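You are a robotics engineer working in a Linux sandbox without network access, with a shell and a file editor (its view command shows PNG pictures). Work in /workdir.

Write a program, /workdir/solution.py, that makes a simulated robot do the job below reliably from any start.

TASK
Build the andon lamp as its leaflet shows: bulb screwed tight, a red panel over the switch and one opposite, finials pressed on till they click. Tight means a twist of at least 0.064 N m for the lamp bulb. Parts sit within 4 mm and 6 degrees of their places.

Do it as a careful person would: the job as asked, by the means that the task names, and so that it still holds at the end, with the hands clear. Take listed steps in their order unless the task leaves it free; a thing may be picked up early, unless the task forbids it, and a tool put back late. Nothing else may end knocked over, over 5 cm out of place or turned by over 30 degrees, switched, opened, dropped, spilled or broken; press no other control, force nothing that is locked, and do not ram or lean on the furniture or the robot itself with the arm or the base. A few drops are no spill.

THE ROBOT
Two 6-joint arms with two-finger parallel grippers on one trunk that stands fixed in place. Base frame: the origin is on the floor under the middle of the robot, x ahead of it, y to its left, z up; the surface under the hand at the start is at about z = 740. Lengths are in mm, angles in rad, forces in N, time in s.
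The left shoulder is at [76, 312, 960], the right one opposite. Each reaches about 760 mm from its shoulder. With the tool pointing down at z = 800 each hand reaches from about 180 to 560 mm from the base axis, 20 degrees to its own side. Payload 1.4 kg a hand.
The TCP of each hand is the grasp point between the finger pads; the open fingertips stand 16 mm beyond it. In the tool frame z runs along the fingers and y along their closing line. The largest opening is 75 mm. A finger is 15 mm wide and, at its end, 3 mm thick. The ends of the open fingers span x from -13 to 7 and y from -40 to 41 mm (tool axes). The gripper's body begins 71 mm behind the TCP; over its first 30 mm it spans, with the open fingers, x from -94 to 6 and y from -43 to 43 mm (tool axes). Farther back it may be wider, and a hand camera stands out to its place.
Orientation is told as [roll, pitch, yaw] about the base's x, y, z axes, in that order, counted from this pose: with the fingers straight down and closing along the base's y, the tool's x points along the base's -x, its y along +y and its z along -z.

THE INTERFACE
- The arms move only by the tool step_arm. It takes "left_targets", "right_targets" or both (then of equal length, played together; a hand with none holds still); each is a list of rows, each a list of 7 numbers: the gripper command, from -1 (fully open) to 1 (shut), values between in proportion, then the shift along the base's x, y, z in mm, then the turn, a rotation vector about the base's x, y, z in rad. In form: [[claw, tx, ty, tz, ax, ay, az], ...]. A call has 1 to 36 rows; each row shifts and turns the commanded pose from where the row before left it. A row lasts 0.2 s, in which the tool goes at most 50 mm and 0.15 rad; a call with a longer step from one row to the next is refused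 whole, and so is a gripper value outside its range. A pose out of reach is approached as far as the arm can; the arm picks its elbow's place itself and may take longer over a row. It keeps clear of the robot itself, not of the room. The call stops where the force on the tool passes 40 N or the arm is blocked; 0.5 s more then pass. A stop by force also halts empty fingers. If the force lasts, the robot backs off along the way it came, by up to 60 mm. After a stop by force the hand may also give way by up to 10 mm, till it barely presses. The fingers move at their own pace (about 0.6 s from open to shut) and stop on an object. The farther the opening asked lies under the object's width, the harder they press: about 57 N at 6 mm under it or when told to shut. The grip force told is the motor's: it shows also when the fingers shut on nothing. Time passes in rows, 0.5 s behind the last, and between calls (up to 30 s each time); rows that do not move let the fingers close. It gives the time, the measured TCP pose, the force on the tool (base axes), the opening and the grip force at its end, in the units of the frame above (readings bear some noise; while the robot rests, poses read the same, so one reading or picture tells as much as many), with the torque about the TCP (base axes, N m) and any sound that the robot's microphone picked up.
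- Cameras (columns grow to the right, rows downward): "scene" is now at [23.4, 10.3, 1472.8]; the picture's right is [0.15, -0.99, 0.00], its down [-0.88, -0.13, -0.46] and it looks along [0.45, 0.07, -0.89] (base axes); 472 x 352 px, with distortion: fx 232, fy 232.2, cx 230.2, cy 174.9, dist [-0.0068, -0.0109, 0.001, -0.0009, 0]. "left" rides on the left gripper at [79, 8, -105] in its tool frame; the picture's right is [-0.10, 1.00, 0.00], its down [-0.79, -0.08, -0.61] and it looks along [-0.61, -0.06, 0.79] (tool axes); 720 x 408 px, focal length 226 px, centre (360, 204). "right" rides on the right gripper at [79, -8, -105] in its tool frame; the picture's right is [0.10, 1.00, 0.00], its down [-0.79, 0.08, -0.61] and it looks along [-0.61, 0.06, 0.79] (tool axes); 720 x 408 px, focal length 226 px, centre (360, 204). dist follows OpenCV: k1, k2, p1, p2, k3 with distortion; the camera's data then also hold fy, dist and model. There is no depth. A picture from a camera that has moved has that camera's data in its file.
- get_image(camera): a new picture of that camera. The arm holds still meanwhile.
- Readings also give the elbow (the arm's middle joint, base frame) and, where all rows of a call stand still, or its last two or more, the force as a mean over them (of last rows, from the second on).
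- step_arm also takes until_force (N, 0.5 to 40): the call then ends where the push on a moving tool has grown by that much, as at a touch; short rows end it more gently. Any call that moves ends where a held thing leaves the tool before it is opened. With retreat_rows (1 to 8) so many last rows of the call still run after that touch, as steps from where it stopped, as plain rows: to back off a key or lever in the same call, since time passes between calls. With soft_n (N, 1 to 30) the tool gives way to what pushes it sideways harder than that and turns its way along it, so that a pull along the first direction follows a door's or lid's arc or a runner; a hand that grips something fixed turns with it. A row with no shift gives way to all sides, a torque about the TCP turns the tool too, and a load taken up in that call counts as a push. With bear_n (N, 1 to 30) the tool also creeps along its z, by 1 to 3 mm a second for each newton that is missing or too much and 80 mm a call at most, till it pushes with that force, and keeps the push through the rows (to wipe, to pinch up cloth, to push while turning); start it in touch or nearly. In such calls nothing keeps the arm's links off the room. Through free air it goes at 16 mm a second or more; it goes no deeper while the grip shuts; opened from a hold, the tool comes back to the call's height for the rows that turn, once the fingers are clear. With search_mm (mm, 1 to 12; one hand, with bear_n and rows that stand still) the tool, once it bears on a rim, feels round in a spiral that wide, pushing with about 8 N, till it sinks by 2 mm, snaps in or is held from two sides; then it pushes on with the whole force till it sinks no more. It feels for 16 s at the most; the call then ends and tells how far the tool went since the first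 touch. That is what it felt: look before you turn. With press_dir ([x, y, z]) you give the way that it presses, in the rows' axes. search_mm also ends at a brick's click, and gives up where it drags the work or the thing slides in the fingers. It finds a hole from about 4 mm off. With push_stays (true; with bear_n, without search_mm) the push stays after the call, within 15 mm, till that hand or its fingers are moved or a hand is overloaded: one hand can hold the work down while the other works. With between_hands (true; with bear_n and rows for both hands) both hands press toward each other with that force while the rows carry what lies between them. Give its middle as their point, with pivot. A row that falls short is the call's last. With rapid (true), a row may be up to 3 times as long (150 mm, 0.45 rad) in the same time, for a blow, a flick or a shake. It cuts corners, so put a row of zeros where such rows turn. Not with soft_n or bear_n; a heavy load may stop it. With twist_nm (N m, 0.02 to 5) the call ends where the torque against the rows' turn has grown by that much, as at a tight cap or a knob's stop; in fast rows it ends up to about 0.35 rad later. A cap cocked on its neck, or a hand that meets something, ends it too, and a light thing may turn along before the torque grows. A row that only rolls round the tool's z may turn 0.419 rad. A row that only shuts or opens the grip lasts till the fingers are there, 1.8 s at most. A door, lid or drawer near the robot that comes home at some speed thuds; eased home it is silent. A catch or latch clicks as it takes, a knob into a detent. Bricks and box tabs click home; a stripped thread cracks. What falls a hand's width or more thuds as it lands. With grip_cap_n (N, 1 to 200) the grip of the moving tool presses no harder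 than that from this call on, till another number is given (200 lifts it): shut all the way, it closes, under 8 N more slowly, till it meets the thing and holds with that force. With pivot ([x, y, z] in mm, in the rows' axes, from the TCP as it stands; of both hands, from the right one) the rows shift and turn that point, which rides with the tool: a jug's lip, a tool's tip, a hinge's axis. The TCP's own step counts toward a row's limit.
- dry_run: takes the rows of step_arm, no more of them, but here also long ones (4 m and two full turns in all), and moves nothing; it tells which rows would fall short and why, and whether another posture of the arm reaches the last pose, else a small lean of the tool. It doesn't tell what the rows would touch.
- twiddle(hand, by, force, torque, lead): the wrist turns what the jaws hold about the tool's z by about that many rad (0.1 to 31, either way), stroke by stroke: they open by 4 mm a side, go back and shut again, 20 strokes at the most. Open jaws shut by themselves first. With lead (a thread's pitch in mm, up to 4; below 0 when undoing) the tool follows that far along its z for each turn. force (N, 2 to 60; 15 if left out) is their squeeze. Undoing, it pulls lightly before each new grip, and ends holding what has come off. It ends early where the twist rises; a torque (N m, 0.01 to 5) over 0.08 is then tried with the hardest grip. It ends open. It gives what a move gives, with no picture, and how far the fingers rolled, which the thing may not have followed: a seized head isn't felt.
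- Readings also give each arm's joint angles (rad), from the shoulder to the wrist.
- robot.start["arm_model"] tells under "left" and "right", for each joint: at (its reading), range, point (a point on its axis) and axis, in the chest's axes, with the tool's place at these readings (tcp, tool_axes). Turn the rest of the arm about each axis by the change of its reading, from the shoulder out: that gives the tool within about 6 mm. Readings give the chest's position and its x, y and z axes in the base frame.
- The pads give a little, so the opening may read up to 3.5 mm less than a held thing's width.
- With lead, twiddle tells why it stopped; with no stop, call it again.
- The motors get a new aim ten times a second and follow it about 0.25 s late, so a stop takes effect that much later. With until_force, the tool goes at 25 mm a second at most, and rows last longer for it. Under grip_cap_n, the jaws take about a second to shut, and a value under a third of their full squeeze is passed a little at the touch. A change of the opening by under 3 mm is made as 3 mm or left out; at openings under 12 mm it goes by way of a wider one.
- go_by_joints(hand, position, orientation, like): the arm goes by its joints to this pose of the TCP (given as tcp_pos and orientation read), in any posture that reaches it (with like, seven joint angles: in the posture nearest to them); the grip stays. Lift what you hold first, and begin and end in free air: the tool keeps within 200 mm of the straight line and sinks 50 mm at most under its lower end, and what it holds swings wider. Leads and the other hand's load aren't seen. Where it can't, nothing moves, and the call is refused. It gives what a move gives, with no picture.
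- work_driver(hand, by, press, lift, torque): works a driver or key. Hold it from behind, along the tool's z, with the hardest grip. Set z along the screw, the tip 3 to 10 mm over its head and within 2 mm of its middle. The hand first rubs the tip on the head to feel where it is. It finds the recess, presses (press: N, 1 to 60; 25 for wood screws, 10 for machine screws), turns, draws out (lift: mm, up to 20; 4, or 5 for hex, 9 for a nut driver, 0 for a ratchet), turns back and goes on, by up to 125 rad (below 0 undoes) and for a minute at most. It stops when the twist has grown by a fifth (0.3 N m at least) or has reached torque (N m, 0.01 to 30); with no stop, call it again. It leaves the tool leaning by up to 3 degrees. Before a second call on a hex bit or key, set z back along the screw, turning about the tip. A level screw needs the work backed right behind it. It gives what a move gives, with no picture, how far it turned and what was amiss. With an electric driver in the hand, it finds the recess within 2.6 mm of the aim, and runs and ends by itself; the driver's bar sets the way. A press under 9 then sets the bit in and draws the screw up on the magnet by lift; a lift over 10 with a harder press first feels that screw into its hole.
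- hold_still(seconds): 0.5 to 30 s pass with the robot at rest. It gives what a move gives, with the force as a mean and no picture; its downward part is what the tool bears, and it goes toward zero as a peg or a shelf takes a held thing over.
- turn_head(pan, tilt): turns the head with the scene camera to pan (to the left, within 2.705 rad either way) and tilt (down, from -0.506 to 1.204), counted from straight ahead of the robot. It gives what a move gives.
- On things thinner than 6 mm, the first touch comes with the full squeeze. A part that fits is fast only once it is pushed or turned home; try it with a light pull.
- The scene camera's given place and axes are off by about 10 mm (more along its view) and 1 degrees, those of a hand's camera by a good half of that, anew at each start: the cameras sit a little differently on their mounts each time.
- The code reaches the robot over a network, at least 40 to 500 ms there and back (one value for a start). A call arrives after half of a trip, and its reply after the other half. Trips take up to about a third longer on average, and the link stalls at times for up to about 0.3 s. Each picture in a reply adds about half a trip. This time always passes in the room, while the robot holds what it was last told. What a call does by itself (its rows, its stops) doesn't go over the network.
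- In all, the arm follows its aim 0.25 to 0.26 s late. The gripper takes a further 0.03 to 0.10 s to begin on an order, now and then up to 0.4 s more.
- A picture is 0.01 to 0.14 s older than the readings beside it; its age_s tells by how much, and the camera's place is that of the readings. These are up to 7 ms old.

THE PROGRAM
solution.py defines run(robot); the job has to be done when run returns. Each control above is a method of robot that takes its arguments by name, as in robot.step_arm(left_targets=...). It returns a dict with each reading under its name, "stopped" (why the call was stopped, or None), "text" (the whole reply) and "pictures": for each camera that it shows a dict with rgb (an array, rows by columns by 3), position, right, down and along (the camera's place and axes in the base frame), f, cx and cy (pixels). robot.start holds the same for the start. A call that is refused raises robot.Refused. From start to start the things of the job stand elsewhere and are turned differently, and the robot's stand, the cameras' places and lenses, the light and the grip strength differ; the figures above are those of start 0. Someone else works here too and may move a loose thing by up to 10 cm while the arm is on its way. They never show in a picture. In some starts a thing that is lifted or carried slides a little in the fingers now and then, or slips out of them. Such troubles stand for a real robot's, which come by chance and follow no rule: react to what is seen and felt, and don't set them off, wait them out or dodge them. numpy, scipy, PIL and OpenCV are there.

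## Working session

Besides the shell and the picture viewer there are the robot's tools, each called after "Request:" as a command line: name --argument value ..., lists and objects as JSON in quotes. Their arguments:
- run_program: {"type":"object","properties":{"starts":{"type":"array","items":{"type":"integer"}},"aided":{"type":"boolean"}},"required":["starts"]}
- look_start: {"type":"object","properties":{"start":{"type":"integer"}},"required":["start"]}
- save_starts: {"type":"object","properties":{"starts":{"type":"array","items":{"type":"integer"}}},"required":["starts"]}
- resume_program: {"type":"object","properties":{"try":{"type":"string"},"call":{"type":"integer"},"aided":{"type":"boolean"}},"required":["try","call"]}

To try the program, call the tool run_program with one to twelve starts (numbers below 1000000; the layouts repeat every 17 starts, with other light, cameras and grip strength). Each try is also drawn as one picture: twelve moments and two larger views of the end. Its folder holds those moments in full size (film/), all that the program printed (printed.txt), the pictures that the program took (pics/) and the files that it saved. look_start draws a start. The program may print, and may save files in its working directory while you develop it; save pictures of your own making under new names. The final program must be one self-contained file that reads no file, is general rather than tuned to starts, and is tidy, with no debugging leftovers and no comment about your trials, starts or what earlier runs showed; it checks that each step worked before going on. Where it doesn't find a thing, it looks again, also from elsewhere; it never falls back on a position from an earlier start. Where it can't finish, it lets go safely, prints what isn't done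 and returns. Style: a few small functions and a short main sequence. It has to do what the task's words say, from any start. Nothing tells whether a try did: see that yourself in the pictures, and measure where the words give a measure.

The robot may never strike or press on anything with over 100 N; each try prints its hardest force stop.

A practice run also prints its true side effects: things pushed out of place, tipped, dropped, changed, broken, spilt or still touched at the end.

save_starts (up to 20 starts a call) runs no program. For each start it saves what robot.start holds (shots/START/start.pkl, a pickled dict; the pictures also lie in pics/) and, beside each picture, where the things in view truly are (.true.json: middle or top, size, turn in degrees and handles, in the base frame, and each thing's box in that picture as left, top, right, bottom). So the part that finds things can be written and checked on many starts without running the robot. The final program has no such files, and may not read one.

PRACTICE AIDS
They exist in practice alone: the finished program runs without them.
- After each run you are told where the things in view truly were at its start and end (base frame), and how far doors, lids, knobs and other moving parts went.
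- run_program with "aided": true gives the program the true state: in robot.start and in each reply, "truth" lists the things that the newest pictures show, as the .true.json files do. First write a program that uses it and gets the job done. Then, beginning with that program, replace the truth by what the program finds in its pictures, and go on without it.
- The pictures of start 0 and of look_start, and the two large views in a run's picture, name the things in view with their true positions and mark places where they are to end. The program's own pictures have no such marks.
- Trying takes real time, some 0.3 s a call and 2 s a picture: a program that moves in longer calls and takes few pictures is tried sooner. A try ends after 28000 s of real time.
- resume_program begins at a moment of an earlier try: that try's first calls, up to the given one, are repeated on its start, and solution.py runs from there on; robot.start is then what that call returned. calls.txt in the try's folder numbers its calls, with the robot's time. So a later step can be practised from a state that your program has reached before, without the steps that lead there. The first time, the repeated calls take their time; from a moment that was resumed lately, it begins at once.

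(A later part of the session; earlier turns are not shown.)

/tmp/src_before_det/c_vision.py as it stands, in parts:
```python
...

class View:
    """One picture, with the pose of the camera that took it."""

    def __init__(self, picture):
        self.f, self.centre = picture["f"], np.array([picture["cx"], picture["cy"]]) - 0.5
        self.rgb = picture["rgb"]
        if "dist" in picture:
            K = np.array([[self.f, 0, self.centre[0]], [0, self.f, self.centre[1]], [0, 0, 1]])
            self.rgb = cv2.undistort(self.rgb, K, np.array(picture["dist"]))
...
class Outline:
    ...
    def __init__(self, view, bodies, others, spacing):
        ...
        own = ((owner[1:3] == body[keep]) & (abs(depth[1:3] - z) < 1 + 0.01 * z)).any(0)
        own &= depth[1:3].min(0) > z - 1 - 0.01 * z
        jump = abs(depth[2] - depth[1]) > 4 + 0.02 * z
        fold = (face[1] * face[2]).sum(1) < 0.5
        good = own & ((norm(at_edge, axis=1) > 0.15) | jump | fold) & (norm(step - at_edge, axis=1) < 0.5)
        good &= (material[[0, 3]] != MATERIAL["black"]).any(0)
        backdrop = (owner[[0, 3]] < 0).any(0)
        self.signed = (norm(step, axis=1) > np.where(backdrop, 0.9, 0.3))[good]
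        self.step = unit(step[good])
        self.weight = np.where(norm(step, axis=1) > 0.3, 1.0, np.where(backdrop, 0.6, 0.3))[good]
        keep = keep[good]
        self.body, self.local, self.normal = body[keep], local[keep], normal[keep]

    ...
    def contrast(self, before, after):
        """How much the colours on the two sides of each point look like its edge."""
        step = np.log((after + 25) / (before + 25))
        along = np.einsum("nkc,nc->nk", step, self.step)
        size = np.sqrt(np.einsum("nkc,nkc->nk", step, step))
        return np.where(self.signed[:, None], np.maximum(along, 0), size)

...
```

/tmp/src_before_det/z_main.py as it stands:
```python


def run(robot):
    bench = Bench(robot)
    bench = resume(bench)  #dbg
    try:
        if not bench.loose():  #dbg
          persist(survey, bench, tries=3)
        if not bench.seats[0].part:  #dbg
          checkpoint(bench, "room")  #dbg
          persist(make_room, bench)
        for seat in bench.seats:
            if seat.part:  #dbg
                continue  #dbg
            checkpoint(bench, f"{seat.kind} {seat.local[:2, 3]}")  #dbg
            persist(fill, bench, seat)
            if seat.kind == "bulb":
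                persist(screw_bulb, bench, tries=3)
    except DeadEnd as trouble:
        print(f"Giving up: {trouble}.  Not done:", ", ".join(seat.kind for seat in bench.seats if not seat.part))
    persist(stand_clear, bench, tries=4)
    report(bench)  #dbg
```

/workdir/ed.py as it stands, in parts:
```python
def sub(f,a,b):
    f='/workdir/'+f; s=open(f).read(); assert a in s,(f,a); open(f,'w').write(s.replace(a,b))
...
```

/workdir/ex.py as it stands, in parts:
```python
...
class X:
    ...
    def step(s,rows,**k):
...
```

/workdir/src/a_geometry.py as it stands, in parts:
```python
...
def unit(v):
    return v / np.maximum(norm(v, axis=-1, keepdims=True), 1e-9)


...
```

```bash
cd /workdir && cat src/m_handle.py src/p_job.py src/z_main.py
```

```text
# ---------------------------------------------------------------- taking and setting down

STILL, FINGER_GIVE = np.zeros(3), 5.0
JUST_TAKEN = np.array([0.8, 0.3, 0.8, 0.01, 0.012, 0.01])
SLIPPED = np.array([1.2, 0.5, 4, 0.03, 0.15, 0.03])
LET_GO = np.array([3, 3, 5, 0.12, 0.12, 0.05])
HOME = np.array([0.4, 0.4, 0.5, 0.005, 0.005, 0.01])
ROCKING = np.array([[0, 68, 0], [-68, 0, 0], 0 * Z, X, Y, 0 * Z]) * 0.008
WOBBLY = ROCKING @ ROCKING.T + np.diag(STANDING ** 2) / 2


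def nearest_alike(kind, T, other):
    poses = T @ spin(2, np.arange(0, 2 * np.pi, 0.02)) if kind in ROUND else alike(kind, T)
    poses = np.r_[poses, poses @ UPSIDE_DOWN] if kind in REVERSIBLE else poses
    return poses[(poses[:, :3, :3] * other[:3, :3]).sum((1, 2)).argmax()]


def inspect(bench, arm, part):
    """Corrects the pose of a part by a close picture; a part that is not there is forgotten."""
    if part is bench.base:
        bench.look(arm)
        return
    if part.rest is None:
        part.cover = np.diag(np.square(STANDING if part.kind == "post" else IN_RACK))
        bench.look(arm, [part])
        print("  standing", round(part.share, 2), twist(part.pose))  #dbg
        return
    view = study(bench, bench.look(arm))
    bench.things.remove(part)
    found = detect(bench, part.kind, [view], floor_grid(bench, 4, part.pose[:3, 3], 35), part)
    stayed = found and norm((found.pose - part.pose)[:3, 3]) < 8 and found.share > 0.45
    if not (stayed or found and found.merit > 0.85 * LIKELY):
        print("  unseen", round(view.quality, 2), found and (round(found.share, 2), round(found.merit, 2), found.pose[:3, 3]), part.pose[:3, 3], true(part.kind, part.pose[:3, 3]))  #dbg
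        bench.last_seen[part.kind] = part.pose[:3, 3]
        raise Setback(f"the {part.kind} is not where it was")
    bench.things.append(part)
    print("  seen", round(view.quality, 2), round(found.share, 2), round(found.merit, 2), found.rest, found.flat, mm(gap(part.pose, nearest_alike(part.kind, found.pose, part.pose))))  #dbg
    part.pose, part.rest = nearest_alike(part.kind, found.pose, part.pose), found.rest


def grip(bench, move):
    """Comes to a thing along the fingers, and shuts them on it; gives the pose that the tool was to have."""
    arm, hold, part, planned = move.arm, move.hold, move.part, move.part.pose
    arm.claw = claw_for(hold["width"] + SPARE)
    back = slid(-hold["approach"], Z)
    bench.travel(arm, arm.reachable(part.pose @ hold["tool"] @ back))
    inspect(bench, arm, part)
    change = gap(planned, part.pose)
    if norm(change[:3]) > 8 or norm(change[3:]) > 0.2:
        raise Setback(f"the {part.kind} lies otherwise than it seemed")
    tool = part.pose @ hold["tool"]
    if norm(gap(arm.tool, tool @ back)[:3]) > 2:
        arm.settle(tool @ back, tries=1)
    try:
        arm.settle(tool, tries=1)
        print("  at grasp", mm(gap(tool, arm.tool)), arm.force, true(part.kind, part.pose[:3, 3]))  #dbg
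        if 1.5 < norm(gap(tool, arm.tool)[:3]) < 6:
            arm.settle(tool, tries=1)
        if norm(gap(tool, arm.tool)[:3]) > 6:
            raise Setback(f"the fingers do not get round the {part.kind}")
        arm.set_fingers(0, grip_cap_n=15 if part.kind == "bulb" else 200)
        print("  shut", arm.width, hold["width"], arm.reply[arm.name + "_gripper_force"], mm(gap(tool, arm.tool)), arm.force)  #dbg
        if not max(hold["narrow"] - 3.8, 1.2) < arm.width < hold["width"] + 2.5:
            raise Setback(f"the fingers missed the {part.kind}")
    except Setback:
        let_go(arm, hold["width"], hold["approach"])
        raise
    return tool


def take(bench, move):
    """Picks a part up with the grasp of a move."""
    arm, part, tool = move.arm, move.part, grip(bench, move)
    offset = (inv(arm.tool) @ tool)[:3, 3] * [1, 0, 1]
    arm.way_back = Move(0, part, arm, move.hold, part.pose)
    part.pose, part.landmark, part.balks = pose(offset) @ inv(move.hold["tool"]), False, 0
    arm.held, arm.taken, arm.approach, arm.grip = part, part.pose, move.hold["approach"], arm.width
    part.balks += 9 * (move.hold["width"] > move.hold["narrow"])
    arm.glide(raised(arm.tool, LIFT + 8))


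def let_go(arm, width, approach):
    """Takes the strain off the hand, opens it and draws it back."""
    arm.play([(arm.aim + arm.q) / 2, arm.q])
    arm.set_fingers(width + SPARE)
    if arm.held:
        arm.held.pose, arm.held = arm.tool @ arm.held.pose, None
    arm.glide(arm.tool @ slid(-approach - 4, Z))


def check_grasp(bench, arm, view):
    """Finds where the held part sits in the fingers now."""
    part, tool = arm.held, arm.tool
    turn = block_diag(tool[:3, :3], tool[:3, :3])
    firm, slipped = (fitted(part.kind, tool @ arm.taken, turn @ np.diag(spread ** 2) @ turn.T, [view], bench.bodies(), blurs)
                     for spread, blurs in ((JUST_TAKEN, (1.2,)), (SLIPPED, (6, 4, 2.5, 1.5))))
    print("  grasp", round(firm.share, 2), round(slipped.share, 2), round(firm.length), mm(gap(arm.taken, inv(tool) @ firm.pose)), mm(gap(arm.taken, inv(tool) @ slipped.pose)))  #dbg
    part.pose = inv(tool) @ firm.pose
    if slipped.share > max(firm.share + 0.1, 0.4):
        part.pose = arm.taken = inv(tool) @ slipped.pose


def put_down(bench, move):
    """Sets the held part down on the board."""
    arm, part = move.arm, move.part
    bench.travel(arm, arm.reachable(raised(move.goal, LIFT) @ inv(part.pose)))
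    check_grasp(bench, arm, bench.look(arm))
    arm.glide(raised(move.goal, -2) @ inv(part.pose), shake=True)
    let_go(arm, move.hold["width"], move.hold["approach"])
    if move.rest is not None:
        part.pose, part.rest, part.balks = move.ends, move.rest, 0
        inspect(bench, arm, part)


def slide_base(bench, goal):
    """Pinches the wall of the battery pocket, and slides the bare base over the board."""
    move = best_move(bench, bench.base, first_holds(bench, bench.base), goal[None], 0)
    if move.cost == np.inf:
        raise Setback("no grasp reaches the base")
    arm, _ = move.arm, grip(bench, move)
    tool, middle, aim, moved = arm.tool, bench.base.pose[:3, 3], STILL, np.eye(4)
    end = goal[:3, 3] + FINGER_GIVE * unit(goal[:3, 3] - middle)
    try:
        for _ in range(4):
            left = (end - apply(moved, middle)) * [1, 1, 0]
            if norm(left) > 3:
                arm.feel(tool, tool[:3, 3], [(0, aim, STILL, -Z), (4 + int(norm(left) / 3), aim + left, STILL, -Z),
                                             (4, aim + left, STILL, -Z)])
                aim, step = aim + left, gap(tool, arm.tool) * [1, 1, 0, 0, 0, 1]
                moved = nudged(tool, step) @ inv(tool)
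                print("  slid", mm(gap(tool, arm.tool)), arm.force, arm.width)  #dbg
    finally:
        bench.move_lamp(moved)
        bench.lamp_cover = bench.lamp_cover + np.diag(NUDGED ** 2) * 6
        let_go(arm, move.hold["width"], move.hold["approach"])
    bench.look(arm)
    print("  base", mm(twist(moved))[[0, 1, 5]], mm(twist(bench.base.pose))[[0, 1, 5]])  #dbg


# ---------------------------------------------------------------- putting parts in

def line_up(bench, arm, seat, goal):
    """Brings the held part just over its seat, by the pictures; gives the pose in which it is seated."""
    part, posts = arm.held, [post.part for post in seat.posts]
    height = seat.entry + HOVER
    target = nearest_alike(part.kind, seat.pose, goal)
    bench.travel(arm, arm.reachable(pose(seat.aside()) @ raised(target, height) @ inv(part.pose)))
    for count in range(4):
        for post in posts:
            post.cover = WOBBLY
        view = bench.look(arm, posts)
        check_grasp(bench, arm, view)
        target = nearest_alike(part.kind, seat.pose, goal)
        miss = gap(arm.tool @ part.pose, raised(target, height))
        print("  over", round(view.quality, 2), mm(miss), "lamp", mm(twist(bench.base.pose))[[0, 1, 5]], "seat", (seat.pose - bench.base.pose @ seat.local)[:2, 3], [round(float(p.share), 2) for p in posts], true(part.kind, (arm.tool @ part.pose)[:3, 3]))  #dbg
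        if norm(miss[:2]) < 6 and norm(miss[2:] * [1, 150, 150, 150]) < 8:
            return target
        arm.settle(raised(target, height) @ inv(part.pose), tries=1)
    raise Setback(f"the {part.kind} does not come into line with its seat")


def height_over(arm, target):
    return (arm.tool @ arm.held.pose - target)[2, 3]


def foot_of(part, T):
    return apply(T, part.shape.points[:, 2].min() * Z)


def enter(arm, seat, target):
    """Feels the held part into the mouth of its seat; tells whether it went in."""
    mouth = raised(target, seat.entry)
    tool, foot = mouth @ inv(arm.held.pose), foot_of(arm.held, mouth)
    leads = np.array([(a, b, 0) for a, b in CORNERS]) * (seat.slopes > 0)
    axes = seat.base.pose[:3, :3].T
    leans = np.cross(Z, (leads * seat.slopes) @ axes)
    reach = arm.angles(np.array([pose(foot, lean) @ pose(-foot) @ tool for lean in leans]))[1]
    pick = (reach.clip(None, 0.08) + RANDOM.uniform(0, 0.04, 4)).argmax()
    lead, lean = leads[pick] @ axes, leans[pick]
    back = -lead * (3.8 if seat.kind == "post" else 2 if seat.posts else 2.6)
    arm.settle(pose(foot + back + 6 * Z, lean) @ pose(-foot) @ tool, 1.5)
    print("  near", mm(gap(pose(foot + back + 6 * Z, lean) @ pose(-foot) @ tool, arm.tool)), lead)  #dbg
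    steps = [(0, back + 6 * Z, lean, STILL), (5, back - Z, lean, STILL)]
    if lead.any() and not seat.posts:
        steps += [(3, back - Z, lean, -3 * Z), (10, lead - Z, lean, lead - 3 * Z), (6, -2 * Z, STILL, 0.5 * lead - 3 * Z),
                  (8, -4 * Z, STILL, -3 * Z)]
    else:
        steps += [(4, -back - Z, lean, STILL), (5, -back - 7 * Z, 0.3 * lean, STILL), (6, -9 * Z, STILL, STILL)]
    arm.feel(tool, foot, steps)
    print("  in", mm(gap(mouth, arm.tool @ arm.held.pose)), arm.force, arm.torque * 100)  #dbg
    return height_over(arm, mouth) < -3.5 - 2 * bool(seat.posts)


def slide_down(arm, target, drop):
    """Wiggles the held part down its seat till it is this high above it, or sinks no more."""
    tool, foot = target @ inv(arm.held.pose), foot_of(arm.held, target)
    sway = 1.5 * target[:3, 0] * ("panel" in arm.held.kind)
    push = 0.5
    while push < 6 and height_over(arm, target) > drop + 0.5:
        before = height_over(arm, target)
        heights = np.linspace(before, max(before - 15 if before < 55 else 45, drop - 2), 5)
        rows = 2 + int(before - heights[-1]) // 16
        sides = np.array([0, 1, -1, 1, -1]) * (before < 55)
        arm.feel(tool, foot, [(rows * (k > 0), h * Z, STILL, s * sway - push * Z) for k, (h, s) in enumerate(zip(heights, sides))]
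                 + [(4, heights[-1] * Z, STILL, -push * Z)])
        print("  down", mm(gap(target, arm.tool @ arm.held.pose)), push, arm.force, arm.torque * 100, said(arm.reply))  #dbg
        push += 2 * (height_over(arm, target) > heights[-1] + 3) + 3 * (height_over(arm, target) > before - 1)


def back_out(arm, seat, target):
    """Lifts the held part straight out of its seat."""
    height = height_over(arm, target)
    top = max(height, seat.entry + HOVER)
    arm.play([arm.q])
    arm.feel(raised(arm.tool, -height), foot_of(arm.held, target),
             [(0, height * Z, STILL, STILL), (6 + int(top - height) // 5, top * Z, STILL, STILL)])


def check_seat(bench, arm, seat, part):
    """Looks whether a part that was let go sits in its seat."""
    ought, left = nearest_alike(part.kind, seat.pose, part.pose), part.pose
    part.pose, part.rest = ought, None
    view = bench.look(arm)
    ought, bodies = nearest_alike(part.kind, seat.pose, part.pose), bench.bodies([part])
    home = fitted(part.kind, ought, HOME, [view], bodies, (1.2,))
    amiss = fitted(part.kind, left, LET_GO, [view], bodies, (5, 3, 2, 1.2))
    print("  check", round(view.quality, 2), round(home.share, 2), round(home.length), mm(gap(ought, home.pose)), round(amiss.share, 2), round(amiss.length), mm(gap(ought, amiss.pose)), true(part.kind, ought[:3, 3]))  #dbg
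    part.pose, part.seated, part.landmark, seat.part = ought, True, part.kind == "post", part


def press_home(arm, target):
    """Presses the held finial down its pin, ever harder, till it snaps on."""
    tool, foot = target @ inv(arm.held.pose), foot_of(arm.held, target)
    for push in (2, 4, *range(8, 40, 3)):
        height = height_over(arm, target)
        if "snap" in arm.heard or "click" in arm.heard:
            return
        if push > 4 and height > 4.5:
            break
        arm.feel(tool, foot, [(0, height * Z, STILL, -max(push - 3, 0) * Z), (5, height * Z, STILL, -push * Z)])
        print("  press", push, mm(gap(target, arm.tool @ arm.held.pose)), arm.force, arm.width, said(arm.reply))  #dbg
    raise Setback("the finial does not snap on")


def put_in(bench, seat, move):
    """Sets the held part into its seat."""
    arm, part = move.arm, move.part
    drop = (move.goal - seat.pose)[2, 3]
    part.balks += 1
    target = line_up(bench, arm, seat, move.goal)
    bench.lamp_cover, arm.heard = bench.lamp_cover + np.diag(NUDGED ** 2), ""
    try:
        entered = enter(arm, seat, target)
        if seat.kind == "finial":
            press_home(arm, target)
        elif entered:
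            slide_down(arm, target, drop)
        if height_over(arm, target) > min(drop + 8 * (drop > 0 or seat.kind == "bulb") + 2.5, seat.entry - 3):
            raise Setback(f"the {part.kind} does not go in")
    except Setback:
        if not arm.lost_hold():
            back_out(arm, seat, target)
        raise
    let_go(arm, move.hold["width"], move.hold["approach"])
    check_seat(bench, arm, seat, part)


# ---------------------------------------------------------------- screwing the bulb in

BULB_WIDTH, BULB_SQUEEZE, BULB_TWIST, PITCH = 32, 12, 0.1, 2.7


def longest_stroke(bench, middle):
    """The arm that can turn farthest round the bulb, the pose at which it begins, and the angle."""
    angles, strokes = np.linspace(0, -4 * np.pi, 145), []
    for arm, tilt in itertools.product(bench.arms, np.linspace(-0.9, 0.9, 9)):
        tools = pose(middle) @ spin(2, angles) @ spin(1, tilt) @ TOOL_DOWN @ slid(-8, Z)
        q, reach = arm.angles(np.stack([tools, tools @ slid(-45, Z)]))
        room = arm_clearance(arm, q[0], bench.obstacles(t for t in bench.things if t.kind == "bulb"), BULB_WIDTH + SPARE)
        good = (reach[0] > 0.06) & (room > 4) & np.r_[True, abs(np.diff(q[0], axis=0)).max(1) < 0.3]
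        for first in np.flatnonzero(good[:72] & (reach[1, :72] > 0.02)):
            count = np.r_[good[first:first + 28], False].argmin()
            worth = -angles[count - 1] - abs(tilt) + 2 * reach[0, first:first + count].min().clip(None, 0.2)
            strokes.append((worth, arm, tools[first], -angles[count - 1]))
    if not strokes:
        raise Setback("no hand can turn the bulb")
    return max(strokes, key=lambda stroke: stroke[0])[1:]


def turn_stroke(arm, tool, middle, angle):
    """Turns the bulb by one stroke, pressing it down meanwhile; tells how far, and whether the twist stopped it."""
    rows, push, tight = 4 + int(angle / 0.1), -6 * Z, False
    arm.set_fingers(0, grip_cap_n=BULB_SQUEEZE)
    try:
        if abs(arm.width - BULB_WIDTH) > 4:
            raise Setback("the fingers missed the bulb")
        arm.feel(tool, middle, [(0, STILL, STILL, STILL), (4, STILL, STILL, push)])
        arm.feel(tool, middle, [(0, STILL, STILL, push), (rows, STILL, -angle * Z, push)], twist_nm=BULB_TWIST)
        arm.feel(tool, middle, [(0, STILL, -angle * Z, push), (4, STILL, -angle * Z, -Z)])
    except Setback:
        tight = "torque grew" in (arm.reply["stopped"] or "")
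        if not tight:
            raise
    finally:
        print("  stroke", tight, mm(gap(tool, arm.tool)), arm.width, arm.force, arm.torque * 100, said(arm.reply)[:60])  #dbg
        arm.set_fingers(BULB_WIDTH + SPARE + 6)
    arm.move([arm.aim])
    turned = (1 - gap(tool, arm.tool)[5]) % (2 * np.pi) - 1
    arm.feel(tool, middle, [(0, STILL, -turned * Z, STILL), (5 + int(turned / 0.13), STILL, STILL, STILL),
                            (5, STILL, STILL, STILL)])
    return turned, tight


def screw_bulb(bench):
    """Screws the bulb in, stroke by stroke, till the twist has stopped two strokes running."""
    bulb = next(thing for thing in bench.things if thing.kind == "bulb")
    arm, tool, angle = longest_stroke(bench, apply(bulb.pose, 7 * Z))
    print("  strokes", arm.name, angle, tool[2, 2])  #dbg
    tool, stops = pose(-bulb.pose[:3, 3]) @ tool, 0
    arm.claw = claw_for(BULB_WIDTH + SPARE)
    bench.travel(arm, arm.reachable(pose(bulb.pose[:3, 3]) @ tool @ slid(-45, Z)))
    bench.look(arm)
    arm.glide(pose(bulb.pose[:3, 3]) @ tool, shake=True)
    try:
        for _ in range(int(30 / angle) + 3):
            turned, tight = turn_stroke(arm, pose(bulb.pose[:3, 3]) @ tool, apply(bulb.pose, 7 * Z), angle)
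            sunk = min(turned * PITCH / (2 * np.pi), bulb.pose[2, 3] - RECESS_FLOOR - 41)
            bulb.pose, stops = raised(bulb.pose, -sunk), (stops + 1) * tight
            bench.lamp_cover = bench.lamp_cover + np.diag(NUDGED ** 2)
            bench.look(arm)
            print("  bulb", round(turned, 2), bulb.pose[2, 3].round(1), mm(twist(bench.base.pose))[[0, 1, 5]], true("bulb", 0 * Z), true("holder", 0 * Z))  #dbg
            if stops > 1 and turned < 0.5:
                return True
    finally:
        arm.glide(pose(bulb.pose[:3, 3]) @ tool @ slid(-45, Z))
    raise Setback("the bulb does not get tight")


# ---------------------------------------------------------------- the steps of the job

FINISHED_LAMP = Shape(box("dark", 150, 150, (0, 200)))
EASY_REACH, MOST_DRAWN, HARD_TO_TAKE = 450, 40, 10


class DeadEnd(Exception):
    """A step keeps failing."""


def carry(bench, move, seat=None):
    """Carries a move out."""
    if move.cost == np.inf:
        raise Setback("no grasp reaches the part")
    print("  move", move.part.kind, move.arm.name, round(move.cost, 1), move.part.pose[:3, 3], "to", move.goal[:3, 3], move.rest, np.degrees(np.arccos(-np.array([(T @ move.hold["tool"])[2, 2] for T in (move.part.pose, move.goal)]).clip(-1, 1))).round(), move.hold["width"].round())  #dbg
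    if not move.arm.held:
        take(bench, move)
    if move.rest is None:
        put_in(bench, seat, move)
    else:
        put_down(bench, move)


def parts_for(bench, kind):
    """The parts of a kind that are still to go in; those that went astray are looked for."""
    def known():
        return [thing for thing in bench.things if thing.kind == kind and not thing.seated]

    bench.views = []
    if kind in bench.last_seen:
        look_round(bench, [kind], bench.last_seen.pop(kind), 150, (1, 2, 2))
    if not known():
        look_round(bench, [kind], 0 * X, 700, (5, 3, 3, 3))
    if not known():
        raise Setback(f"no {kind} is in sight")
    return known()


def way_to_free(bench, part, move):
    """The move, or if that is dear, one that clears the way to the part."""
    others = in_the_way(bench, part) if move.cost > 20 and not bench.held() else ()
    return cheapest(way_aside(bench, other, [part]) for other in others) if others else move


def next_move(bench, seat):
    """The best move towards filling a seat: into the seat, to a handier place, or out of the way."""
    held = bench.held()
    if held and held.kind != seat.kind:
        return way_aside(bench, held)
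    parts = [held] if held else parts_for(bench, seat.kind)
    move = cheapest(seat.best_move(bench, part, first_holds(bench, part)) for part in parts)
    move.cost += 3 * held.balks if held else 0
    if move.cost > 9:
        move = cheapest([move] + [way_aside(bench, part) for part in parts])
    return way_to_free(bench, move.part or parts[RANDOM.integers(len(parts))], move)


def fill(bench, seat):
    """One step towards filling a seat; tells whether it is filled."""
    carry(bench, next_move(bench, seat), seat)
    return seat.part is not None


def shut_in(bench, part, home):
    """Whether the lamp, as it will be when a part's turn comes, keeps the hands from that part."""
    order = [seat.kind for seat in bench.seats]
    gone = [t for t in bench.things if t.kind in order[:order.index(part.kind)]] + [part, bench.base]
    lamp = SHAPES["base"] if order.index(part.kind) < 3 else FINISHED_LAMP
    return (norm((part.pose - home)[:2, 3]) < 260
            and pick_price(bench, part, bench.obstacles(gone, [(lamp, home)])) > HARD_TO_TAKE
            > pick_price(bench, part, bench.obstacles(t for t in bench.things if t.kind in HOLDS)))


def make_room(bench):
    """One step towards a base within easy reach, with no part left where the lamp would shut it in."""
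    if bench.held():
        return carry(bench, way_aside(bench, bench.held()))
    drawn = np.clip(inv(bench.arms[0].stand)[0, 3] - EASY_REACH, 0, MOST_DRAWN)
    goal = home = pose(-drawn * (drawn > 15) * X)
    trapped = [part for part in bench.loose() if shut_in(bench, part, home)]
    for part in trapped:
        bare = bench.obstacles([part, bench.base], [(SHAPES["base"], home)])
        if part.pose[0, 3] > 60 and abs(part.pose[1, 3]) < 130 and pick_price(bench, part, bare) > HARD_TO_TAKE / 2:
            goal = pose(-60 * X) @ home
    if norm((goal - bench.base.pose)[:2, 3]) > 8:
        track = Obstacles([(SHAPES["base"], goal), (SHAPES["base"], bench.base.pose)])
        for part in bench.loose():
            if track.clearance(part.shape, part.pose[None], 5)[0] < 12:
                return carry(bench, way_aside(bench, part))
        return slide_base(bench, goal)
    if trapped:
        return carry(bench, way_to_free(bench, trapped[0], way_aside(bench, trapped[0])))
    return True


def recover(bench):
    """Notes what the hands have lost."""
    for arm in bench.arms:
        if arm.lost_hold():
            bench.things.remove(arm.held)
            bench.last_seen[arm.held.kind], arm.held = (arm.tool @ arm.held.pose)[:3, 3], None


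def persist(step, bench, *details, tries=16):
    """Repeats a step, through all setbacks, till it tells that it is done."""
    trouble = "it takes too many moves"
    for _ in range(tries):
        try:
            if step(bench, *details):
                return
        except (Setback, bench.robot.Refused) as setback:
            print("  setback:", setback)  #dbg
            trouble = setback
            recover(bench)
    raise DeadEnd(trouble)


def stand_clear(bench):
    """Puts back what a hand still holds, and parks the arms."""
    for arm in sorted(bench.arms, key=lambda arm: arm.held is None):
        if arm.held:
            put_down(bench, arm.way_back)
        bench.travel(arm, PARKED, shake=False)
    return True


def prepare(bench):
    """Finds the robot's own errors and the parts, and makes room round the base."""
    if bench.loose() or bench.seats[0].part: return bench.seats[0].part or persist(make_room, bench)  #dbg
    persist(calibrate, bench, tries=2)
    persist(find_board, bench, tries=2)
    for arm in bench.arms:
        persist(get_bearings, bench, arm, tries=6)
    persist(survey, bench, tries=3)
    checkpoint(bench, "room")  #dbg
    persist(make_room, bench)


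def run(robot):
    bench = Bench(robot)
    bench = resume(bench)  #dbg
    try:
        prepare(bench)
        for seat in bench.seats:
            if seat.part: continue  #dbg
            checkpoint(bench, f"{seat.kind} {seat.local[:2, 3]}")  #dbg
            persist(fill, bench, seat)
            if seat.kind == "bulb":
                persist(screw_bulb, bench, tries=3)
    except DeadEnd as trouble:
        print(f"Giving up: {trouble}.  Not done:", ", ".join(seat.kind for seat in bench.seats if not seat.part))
    persist(stand_clear, bench, tries=4)
    report(bench)  #dbg
```

```bash
cd /workdir && cat cset.py t46.py t45.py && cat dbg.py && cat hooks.py && ls close | head -80
```

```text
from dbg import *
def cases(kinds=None):
    for f in sorted(glob.glob('close/*.pkl')):
        for u,kind,P,T,b,v,old in rec.restore(f,globals(),None):
            if not kinds or kind[:3] in kinds: yield f[9:-4]+':'+str(u),kind,P,T,b,v,old
"""close-view benchmark: t46.py [kinds] [half]"""
from cset import *
kinds=sys.argv[1].split(',') if len(sys.argv)>1 else None; R={}; t0=time.time(); last=None; ims=[];L=[]
for name,kind,P,T,b,v,old in cases(kinds):
    if not T or kind=='finial' or not v.holds(v.project(apply(inv(v.pose),T[0])),25): continue
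    key=(name[:2],kind,tuple(T[0]//6),tuple(v.pose[:3,3]//25))
    if key==last: continue
    last=key; study(b,v); f=detect(b,kind,[v],floor_grid(b,4,T[0]+[5,-5,0],35)); e=norm(f.pose[:3,3]-T[0]) if f else 99
    tilt=np.degrees(np.arccos(f.pose[2,2].clip(-1,1))) if f else 0
    R.setdefault(kind,[]).append((name,e,f.share if f else 0,f.merit if f else 0,abs(min(tilt,180-tilt)-min(T[2],180-T[2]))))
    if f and (e>4 or R[kind][-1][4]>12 or f.share<.45):
        uv=(v.size-v.project(apply(inv(v.pose),T[0]))).astype(int); r=int(v.f/apply(inv(v.pose),T[0])[2]*(norm(SHAPES[kind].points,axis=1).max()+8))
        ims.append(cv2.resize(overlay(v,v.sees([(f.shape,f.pose)]),v.sees(b.bodies())+v.others,s=2,spacing=3,box_=(max(uv[0]-r,0),max(uv[1]-r,0),uv[0]+r,uv[1]+r)),(200,200))); L.append(f'{name} {e:.0f} {f.share:.2f}')
for kind,r in R.items():
    a=np.array([x[1:] for x in r]); print(kind,len(r),'err med %.1f share med %.2f min %.2f merit med %.2f min %.2f'%(np.median(a[:,0]),np.median(a[:,1]),a[:,1].min(),np.median(a[:,2]),a[:,2].min()),'BAD:',' '.join('%s(%.0f,%.2f,%.2f,t%.0f)'%x for x in r if x[1]>4 or x[4]>12))
print('%.1f s each'%((time.time()-t0)/sum(map(len,R.values()))))
if ims: sheet(ims[:21],7,labels=L)
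"""builds close/RUN_START.pkl: list of (call, kind, logged place, truth or None, bench, view) for every inspection"""
from dbg import *
import copy
import re
run=int(sys.argv[1])
for s in sys.argv[2:]:
    C=rec.calls(run,s); L=open(rd(run,s)+'/log.txt').read().split('\n'); items={}; mv=None
    for l in L:
        m=re.match(r'\[(\d+)\]\s+move (.*?) (left|right) \S+ \[(.*?)\] to \[(.*?)\] (\S+)',l)
        if m: mv=[m[2],np.array(m[4].split(),float),np.array(m[5].split(),float)]; down=False
        if re.match(r'\[(\d+)\]\s+shut',l) and mv: mv[1]=mv[2]
        m=re.match(r'\[(\d+)\]\s+(un)?seen',l)
        if m and mv: items[int(m[1])]=(mv[0],mv[1].copy())
    S=states(run,s); out=[]; cur=None
    for u in range(S[0],max(items,default=0)+1):
        if u-1 in S or cur is None:
            cur=max(k for k in S if k<u or k==S[0]); nxt=min([k for k in S if k>cur]+[1e9]); need=[k for k in items if cur<k<=nxt]
            if need: b,_=restore(run,s,cur,C); b.views=[]
        if not need or u>max(need) or u==cur: continue
        if C[u][0]=='get_image' and C[u][1]['camera']!='scene':
            a,v=view_at(b,C,u)
            if u not in items and a.width<33 and abs(a.width-15)>.6: continue
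            b.look(a,view=v)
            if u in items:
                kind,P=items[u]; T=[(np.array(t['centre'])-lay.base(int(s)%17),t['yaw'],t['tilt']) for t in C[u][2].get('truth') or [] if NAMES.get(t['name'])==kind]
                T=min(T,key=lambda t:norm(t[0]-P),default=None); T=T if T and norm(T[0]-P)<(45 if kind in('finial','post') or 'rail' in kind else 110) else None
                bb=copy.copy(b); bb.things=[copy.copy(t) for t in b.things]; bb.arms=[copy.copy(a) for a in b.arms]; v.blurred={}
                same=[t for t in bb.things if t.kind==kind and not t.seated]; old=min(same,key=lambda t:norm(t.pose[:3,3]-P),default=None)
                if old and (norm(old.pose[:3,3]-P)<45 or kind in('battery','holder','bulb')): bb.things.remove(old)
                else: old=None
                out.append((u,kind,P,T,bb,v,old))
    for o in out:
        o[4].robot=None
        for a in o[4].arms: a.robot=None; a.reply=None
    rec.dump(out,f'close/{run}_{s}.pkl',globals()); print(s,len(out),flush=True)
from dat import *
def rd(run,s): return glob.glob(f'/workdir/runs/{int(run):03d}_start{s}')[0]
def states(run,s): return sorted(int(f.split('state')[1][:-4]) for f in glob.glob(rd(run,s)+'/state*.pkl'))
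def restore(run,s,n,C): return rec.restore(rd(run,s)+f'/state{n}.pkl',globals(),types.SimpleNamespace(start=rec.unstrip(C[0][2])))
def view_at(b,C,u):
    for a in b.arms: a.read([c[2] for c in C[:u] if 'left_tcp_pos' in c[2]][-1])
    cam=C[u][1]['camera']; return b.arms[cam=='right'],View(rec.unstrip(C[u][2])['pictures'][cam])
def survey_views(run,s):
    C=rec.calls(run,s); n=states(run,s)[0]; b,_=restore(run,s,n,C); b.found=b.loose(); b.things=[t for t in b.things if t not in b.found]; V=[]
    for u in range(6,n+1):
        if C[u][0]=='get_image' and C[u][1]['camera']!='scene':
            a,v=view_at(b,C,u); b.look(a,view=v); v.n=u
            if v.placed: V.append(study(b,v))
    return b,V
def pics(run,s,ns,cols=2,scale=1,box=None):
    C=rec.calls(run,s); ims=[]
    for n in ns:
        while C[n][0]!='get_image': n+=1
        im=list(rec.unstrip(C[n][2])['pictures'].values())[0]['rgb']; im=np.ascontiguousarray(im[::-1,::-1] if im.shape[1]>700 else im)
        ims.append(zoom(im,box or (0,0,9999,9999),scale,.8))
    sheet(ims,cols,labels=ns)
def crop(v,p,r,s=200):
    c=apply(inv(v.pose),np.array(p,float)); uv=v.project(c); r=r*v.f/max(c[2],1)
    return cv2.warpAffine(v.rgb,np.array([[-2*r/s,0,uv[0]+r],[0,-2*r/s,uv[1]+r]]),(s,s),flags=cv2.INTER_CUBIC|cv2.WARP_INVERSE_MAP) if c[2]>20 and v.holds(uv) else None
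import sys,os,time; sys.path.insert(0,'/workdir')
import rec
np.set_printoptions(precision=1,suppress=True,linewidth=200)
def said(reply):
    return ' | '.join(l for l in reply['text'].split('\n') if not l.startswith(('time','left','right','chest','head pan','truth')))[:260]
def checkpoint(bench,what):
    n=bench.robot.n; print(f'== {what} call {n} t={max(a.reply["time"] for a in bench.arms):.0f} cpu={time.process_time():.0f}',flush=True)
    rec.dump((bench,bench.seats),f'state{n}.pkl',globals())
def report(bench):
    print('== end',f't={max(a.reply["time"] for a in bench.arms):.0f} cpu={time.process_time():.0f}',sum(bool(s.part) for s in bench.seats))
    builtins.print('filled',sum(bool(s.part) for s in bench.seats),'of 19')
def resume(bench):
    import glob
    now=bench.robot.start['time']
    if now<1: return bench
    C=[]
    for f in glob.glob(f'/workdir/runs/*_start{START}/state*.pkl'):
        d,n=f[:-4].split('/state')
        if os.path.exists(d+'/calls.txt') and d!=os.getcwd():
            t=[float(l.split()[1]) for l in open(d+'/calls.txt') if l.split()[0]==n]
            if t: C.append((round(abs(t[0]-now),0),-int(d.split('/')[-1][:3]),f,int(n)))
    _,_,f,n=min(C); bench.robot.n=n; print('resumed',f,min(C)[0])
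    b,old=rec.restore(f,globals(),bench.robot); b.seats=lamp_seats(b.base)
    for k,v in bench.__dict__.items(): b.__dict__.setdefault(k,v)
    for a,new in zip(b.arms,bench.arms):
        for k,v in new.__dict__.items(): a.__dict__.setdefault(k,v)
    for t in b.things:
        for k,v in bench.base.__dict__.items(): t.__dict__.setdefault(k,v)
    for s,o in zip(b.seats,old): s.part=o.part
    return b
import builtins,traceback
LOG=open('log.txt','w')
def print(*a,**k): builtins.print(*([f'[{REC[0].n}]'] if REC else []),*a,file=LOG,flush=True)
REC=[]
def mm(g): return g*[1,1,1,1e3,1e3,1e3]
START=int(os.getcwd().split('start')[-1]) if 'start' in os.getcwd() else 0
NAMES={'battery pack':'battery','bulb holder':'holder','lamp bulb':'bulb','brass finial':'finial','plain rail':'plain rail','lipped rail':'lipped rail','lamp post':'post','red lamp panel':'red panel','cream lamp panel':'cream panel'}
def true(kind,p):
    """true place less p, yaw, tilt"""
    r=REC[0]
    if not r.truth: return ''
    if not hasattr(true,'base'):
        import lay; d=os.getcwd(); os.chdir('/workdir'); true.base=lay.base(START%17); os.chdir(d)
    c=[(np.array(t['centre'])-true.base-p,t['yaw'],t['tilt']) for t in r.truth if NAMES.get(t['name'])==kind]
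    return min(c,key=lambda c:norm(c[0])) if c else ''
21_22.pkl
21_27.pkl
22_52.pkl
22_53.pkl
22_55.pkl
22_56.pkl
22_57.pkl
22_58.pkl
22_60.pkl
22_63.pkl
22_64.pkl
22_65.pkl
ref.pk
```

```bash
cd /workdir && cat t48.py t49.py t50.py t37.py dset.py ed.py mk.py rec.py lg.sh dev.py
```

```text
"""well-converged reference fits for close views -> close/ref.pk"""
from cset import *
ref={}
for name,kind,P,T,b,v,old in cases():
    if not T or not v.holds(v.project(apply(inv(v.pose),T[0])),25): continue
    study(b,v); v.depth=v.open; bodies=[x for x in b.bodies() if norm(x[1][:2,3]-T[0][:2])<160 or x[0] in(SHAPES['table'],SHAPES['board'],SHAPES['stands'])]; best=None
    if kind in('bulb','post') or kind=='finial' and T[2]>45: starts=[pose(T[0],a*Z)@pose(turn=np.radians(T[2])*Y) for a in np.arange(24)*np.pi/12]
    elif T[2]==0: starts=[pose(T[0],np.radians(T[1])*Z)]*3
    else: starts=[pose(T[0],np.radians(T[2])*np.array([np.cos(a),np.sin(a),0]))@pose(turn=np.radians(T[1])*Z) for a in np.arange(12)*np.pi/6]
    for S in starts:
        f=fitted(kind,S,[1.2,1.2,1,.02,.02,.1],[v],bodies,(3,2,1.2)); f.worth=f.share*f.length**.5
        if not best or f.worth>best.worth: best=f
    ref[name]=(best.pose,best.share)
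pickle.dump(ref,open('close/ref.pk','wb'))
"""tune model sizes on the reference fits"""
from cset import *
ref=pickle.load(open('close/ref.pk','rb')); G=fitted.__globals__
MAKE={'battery':(lambda p:box('green',*p),[45.2,29.6,16.2],.5),
 'bulb':(lambda p:lathe('steel',[(p[0],-32),(p[1],p[2]),(p[1],p[3])])+lathe('glass',[(p[4],p[3]),(p[5],p[6]),(p[5],p[7]),(p[8],p[9])]),[11,14.4,-28,-13.5,14,32,1.2,19.8,16,32],.8),
 'finial':(lambda p:lathe('brass',[(p[0],p[1]),(p[0],p[2]),(p[3],4.8),(p[4],7.7),(1,p[5])]),[15.6,-9.1,1.8,14,9.6,9.6],.4),
 'holder':(lambda p:box('white',p[0],p[0],(p[1],p[2]))+lathe('white',[(p[3],p[2]),(p[3],p[4])])+lathe('post',[(p[5],14),(p[5],p[4]+.02)]),[55.6,-15,-7.2,26,14.8,16.6],.5)}
for kind in sys.argv[1:]:
    D=[];last=None
    for name,k,P,T,b,v,old in cases([kind[:3]]):
        key=(name[:2],tuple(v.pose[:3,3]//25))
        if name in ref and key!=last: D.append([v,ref[name][0],[x for x in b.bodies() if x[0] in(SHAPES['table'],SHAPES['board'])]]); last=key
    D=D[:16]; make,p,step=MAKE[kind]; p=np.array(p,float)
    def score(p,keep=False):
        SHAPES[kind]=Shape(make(p)); s=[]
        for d in D:
            f=fitted(kind,d[1],[.7,.7,.7,.015,.015,.02],[d[0]],d[2],()); s.append(f.share)
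            if keep: d[1]=f.pose
        return np.mean(s)
    best=score(p); print(kind,len(D),round(best,3))
    for st in (step,step,step/2):
        for i in range(len(p)):
            for sg in (1,-1):
                while 1:
                    q=p.copy(); q[i]+=sg*st; s=score(q)
                    if s>best+.002: best,p=s,q
                    else: break
        score(p,True); best=score(p); print('  ',p,round(best,3),flush=True)
from cset import *
ref=pickle.load(open('close/ref.pk','rb')); ims=[]
for name,k,P,T,b,v,old in cases():
    if name in sys.argv[1:]:
        bod=v.sees([(SHAPES[k],ref[name][0])]); oth=v.sees(b.bodies())+v.others; o=Outline(v,bod,oth,9); uv=o.pixels([bod[0][1]]); off,tr=o.measure(uv,2.)
        print(name,round(ref[name][1],2),ref[name][0][:3,3]-T[0],'px/mm',round(v.f/bod[0][1][2,3],2)); print(' '.join('%.1f/%.1f/%.1f'%x for x in zip(off,tr,o.weight)))
        c=(v.size-v.project(bod[0][1][:3,3])).astype(int); r=45
        ims.append(overlay(v,bod,oth,s=5,spacing=3,box_=(c[0]-r,c[1]-r,c[0]+r,c[1]+r)))
sheet(ims,3)
"""detector benchmark: merit of detections in turn; F = false"""
from dset import *
kinds=sys.argv[1].split(',')
for s in map(int,sys.argv[2:]):
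    b,views,more,found,truth=load_set(s); t1=time.time(); places=floor_grid(b,4,0*X,700); o=''
    for kind,n in KIT.items():
        if kind[:3] not in kinds: continue
        o+=' '+kind[:3]; T=[t[1] for t in truth if t[0]==kind]+[f.pose[:3,3] for f in found if f.kind==kind=='finial']
        for i in range(n+1):
            p=detect(b,kind,views,places)
            if not p: o+=' -'; break
            e=min(norm(t-p.pose[:3,3]) for t in T); o+=f" {'F' if e>25 else ''}{100*p.merit:.0f}"+(f'e{e:.0f}' if 4<e<=25 else '')
            if e>25: break
            b.things.append(p)
    print(s,'%.0fs'%(time.time()-t1),o,flush=True)
from dbg import *
def load_set(s):
    b,views,more,found,truth=rec.restore(f'det/{s}.pkl',globals(),None)
    for v in views+more: study(b,v); v.depth=v.open
    return b,views,more,found,truth
SETS=sorted(int(f[4:-4]) for f in glob.glob('det/*.pkl'))
def sub(f,a,b):
    f='/workdir/'+f; s=open(f).read(); assert a in s,(f,a); open(f,'w').write(s.replace(a,b))
def between(f,a,b,new):
    f='/workdir/'+f; s=open(f).read(); i=s.index(a); j=s.index(b,i) if b else len(s); open(f,'w').write(s[:i]+new+s[j:])
"""mk.py -> final file; mk.py - -> with debugging; mk.py RUNDIR CALL -> for resume_program; mk.py exp.py"""
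import glob,sys
s=''.join(open(f).read() for f in sorted(glob.glob('/workdir/src/[a-z]_*.py'))); a=sys.argv[1:]
if a:
    s+='\n'+open('/workdir/hooks.py').read()+(open(a[0]).read() if a[0].endswith('.py') else '')
    s+='''
_run=run
def run(robot):
    open('prog.py','w').write(open('/workdir/solution.py').read())
    REC.append(rec.Rec(robot))
    try: _run(REC[0])
    except SystemExit: pass
    except Exception: print(traceback.format_exc()); builtins.print('CRASH')
'''
else: s=''.join(l for l in s.splitlines(True) if '#dbg' not in l)
open('/workdir/solution.py','w').write(s); compile(s,'solution.py','exec'); print(s.count('\n'),'lines')
import pickle,glob,copy,time,traceback,numpy as np,cv2
def strip(r):
    r=dict(r)
    if r.get('pictures'): r['pictures']={c:{**p,'rgb':cv2.imencode('.png',p['rgb'],[cv2.IMWRITE_PNG_COMPRESSION,1])[1]} for c,p in r['pictures'].items()}
    return r
def unstrip(r):
    r=dict(r)
    if r.get('pictures'): r['pictures']={c:{**p,'rgb':cv2.imdecode(p['rgb'],1)} for c,p in r['pictures'].items()}
    return r
class Rec:
    def __init__(s,robot):
        s.r=robot; s.start=robot.start; s.Refused=robot.Refused; s.f=open('calls.pkl','wb'); s.n=0; s.put('start',{},robot.start); s.truth=robot.start.get('truth')
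    def put(s,name,k,r): pickle.dump((name,k,strip(r)),s.f); s.f.flush()
    def __getattr__(s,name):
        def call(**k):
            r=getattr(s.r,name)(**k); s.n+=1; s.put(name,k,r); s.truth=r.get('truth',s.truth); return r
        return call
def calls(run,start='*'):
    f=open(glob.glob(f'/workdir/runs/{int(run):03d}_start{start}/calls.pkl')[0],'rb'); L=[]
    try:
        while 1: L.append(pickle.load(f))
    except (EOFError,pickle.UnpicklingError): return L
class End(BaseException): pass
class Replay:
    class Refused(Exception): pass
    def __init__(s,run,upto=1e9): s.L=calls(run); s.start=unstrip(s.L[0][2]); s.n=0; s.upto=upto; s.truth=s.start.get('truth')
    def __getattr__(s,name):
        def call(**k):
            if s.n>=s.upto or s.n+1>=len(s.L): raise End()
            s.n+=1; nm,kk,r=s.L[s.n]; assert nm==name,(s.n,nm,name); s.truth=r.get('truth',s.truth); return unstrip(r)
        return call
def dump(obj,path,G):
    names={id(v):k for k,v in G.items() if isinstance(v,type) and v.__module__==G['Arm'].__module__ or isinstance(v,G['Shape'])}; names.update({id(v):'S:'+k for k,v in G['SHAPES'].items()})
    class P(pickle.Pickler):
        def persistent_id(s,o): return "ROBOT" if isinstance(o,(Rec,Replay)) else names.get(id(o))
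    with open(path,'wb') as f: P(f).dump((obj,G['RANDOM'].bit_generator.state))
def restore(path,G,robot):
    class U(pickle.Unpickler):
        def persistent_load(s,n): return robot if n=='ROBOT' else G['SHAPES'][n[2:]] if n[:2]=='S:' else G[n]
    obj,G['RANDOM'].bit_generator.state=U(open(path,'rb')).load(); return obj
# lg.sh RUN START [from-call to-call] [grep pattern]
awk -v a=${3:-0} -v b=${4:-99999} '{n=substr($1,2)+0; if (substr($1,1,1)!="[" || n>=a && n<=b) print}' /workdir/runs/$(printf %03d $1)_start$2/log.txt | grep -v " found " | grep -E "${5:-.}" | sed 's/  */ /g; s/array//g; s/\[ /[/g; s/\. / /g; s/\.\]/]/g; s/ \]/]/g' | cut -c1-${W:-220}
import glob,json,pickle,time,sys,os
for _f in sorted(glob.glob('/workdir/src/[a-y]_*.py')): exec(compile(open(_f).read(),_f,'exec'))
from lv import load,sheet,zoom
np.set_printoptions(precision=2,suppress=True,linewidth=200)
def overlay(view,bodies,others=(),s=2,box_=None,gamma=.8,flip=True,spacing=4):
    im=cv2.resize((255*(view.rgb/255.)**gamma).astype(np.uint8),None,fx=s,fy=s,interpolation=cv2.INTER_CUBIC)
    o=Outline(view,list(bodies),list(others),spacing)
    if len(o):
        uv=o.pixels([T for _,T in bodies]); off,tr=o.measure(uv,2.)
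        for p,f,t,w in zip(uv,off,tr,o.weight):
            c=(0,255,255) if (abs(f)<.8 and t>.3) else (255,0,255)
            q=(p+.5)*s-.5
            cv2.circle(im,(int(q[0]*16),int(q[1]*16)),int((16 if w>.5 else 8)*max(1,s/3)),c,-1,cv2.LINE_AA,4)
    if flip and view.size[0]>700: im=np.ascontiguousarray(im[::-1,::-1])
    if box_ is not None: im=im[int(box_[1]*s):int(box_[3]*s),int(box_[0]*s):int(box_[2]*s)]
    return im
def truth_pose(t): return pose(t['centre'],[0,0,np.radians(t['yaw'])])
```

```bash
cd /workdir && export OMP_NUM_THREADS=1 && cp -r src src_c7 && python - <<'E'
from ed import *
sub('src/c_vision.py','''        self.step = unit(step[good])
''','''        shadow = SHADOW * ((owner[3] == body[keep]) * 1.0 - (owner[0] == body[keep]))
        self.step = unit(np.stack([step, step + shadow[:, None]], 2)[good].transpose(0, 2, 1))
''')
sub('src/c_vision.py','''        along = np.einsum("nkc,nc->nk", step, self.step)
''','''        along = np.maximum(*(np.einsum("nkc,nc->nk", step, self.step[:, k]) for k in (0, 1)))
''')
sub('src/c_vision.py','''class View:''','''SHADOW = float(__import__("os").environ.get("SH", 0.7))


class View:''')
E
(SH=0 python t46.py > /tmp/a.txt 2>&1 & SH=0.8 python t46.py > /tmp/b.txt 2>&1; wait); cat /tmp/a.txt /tmp/b.txt
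```

```text
battery 26 err med 0.8 share med 0.58 min 0.37 merit med 0.34 min 0.16 BAD: 52:47(4,0.88,0.33,t13) 55:43(6,0.58,0.27,t8) 55:45(22,0.37,0.21,t90) 57:53(7,0.44,0.28,t10)
holder 13 err med 2.4 share med 0.73 min 0.38 merit med 0.45 min 0.12 BAD: 56:57(20,0.38,0.12,t66) 58:102(27,0.56,0.31,t3)
bulb 22 err med 3.2 share med 0.55 min 0.21 merit med 0.27 min 0.10 BAD: 27:116(5,0.53,0.22,t1) 27:131(17,0.61,0.28,t0) 52:106(53,0.21,0.10,t15) 55:82(16,0.60,0.26,t5) 55:84(46,0.60,0.27,t4) 56:150(22,0.63,0.30,t0) 56:154(5,0.48,0.25,t0) 60:91(70,0.33,0.14,t0) 65:102(42,0.70,0.28,t8)
plain rail 8 err med 0.7 share med 0.61 min 0.41 merit med 0.36 min 0.27 BAD: 
lipped rail 9 err med 2.3 share med 0.89 min 0.67 merit med 0.46 min 0.36 BAD: 63:474(26,0.67,0.36,t0) 63:486(44,0.70,0.37,t1)
post 6 err med 0.8 share med 0.61 min 0.38 merit med 0.33 min 0.19 BAD: 
2.2 s each
battery 26 err med 0.6 share med 0.89 min 0.76 merit med 0.50 min 0.28 BAD: 52:47(4,0.88,0.33,t13)
holder 13 err med 2.4 share med 0.73 min 0.40 merit med 0.45 min 0.12 BAD: 53:132(8,0.57,0.25,t1) 56:57(20,0.40,0.12,t66)
bulb 22 err med 8.5 share med 0.64 min 0.25 merit med 0.33 min 0.10 BAD: 27:105(6,0.65,0.33,t9) 52:106(47,0.25,0.10,t0) 53:165(9,0.65,0.37,t33) 53:172(7,0.67,0.38,t33) 53:189(9,0.70,0.40,t33) 53:191(8,0.57,0.30,t33) 53:195(7,0.65,0.37,t33) 53:202(9,0.63,0.35,t33) 53:244(9,0.63,0.37,t33) 53:251(9,0.62,0.36,t33) 55:82(12,0.63,0.30,t8) 56:137(4,0.56,0.19,t1) 56:150(22,0.73,0.35,t0) 56:154(48,0.57,0.25,t5) 60:91(44,0.45,0.15,t31) 65:102(31,0.64,0.26,t12)
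plain rail 8 err med 1.9 share med 0.78 min 0.66 merit med 0.48 min 0.35 BAD: 
lipped rail 9 err med 2.1 share med 0.89 min 0.63 merit med 0.46 min 0.33 BAD: 63:474(32,0.63,0.33,t0) 63:486(30,0.71,0.36,t4)
post 6 err med 0.9 share med 0.68 min 0.62 merit med 0.38 min 0.31 BAD: 56:135(8,0.62,0.31,t0)
2.1 s each
```

```bash
cd /workdir && export OMP_NUM_THREADS=1 && SH=0.8 python t46.py bul,hol,lip | cut -c1-100; ls -la v/a.png
```

```text
holder 13 err med 2.4 share med 0.74 min 0.42 merit med 0.46 min 0.14 BAD: 56:57(8,0.42,0.14,t4) 58:
bulb 22 err med 8.6 share med 0.63 min 0.24 merit med 0.34 min 0.11 BAD: 27:131(21,0.64,0.28,t0) 52:
lipped rail 9 err med 2.4 share med 0.89 min 0.49 merit med 0.46 min 0.29 BAD: 63:474(4,0.49,0.29,t9
2.1 s each
-rw-r--r-- 1 agent agent 1128869 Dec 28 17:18 v/a.png
```

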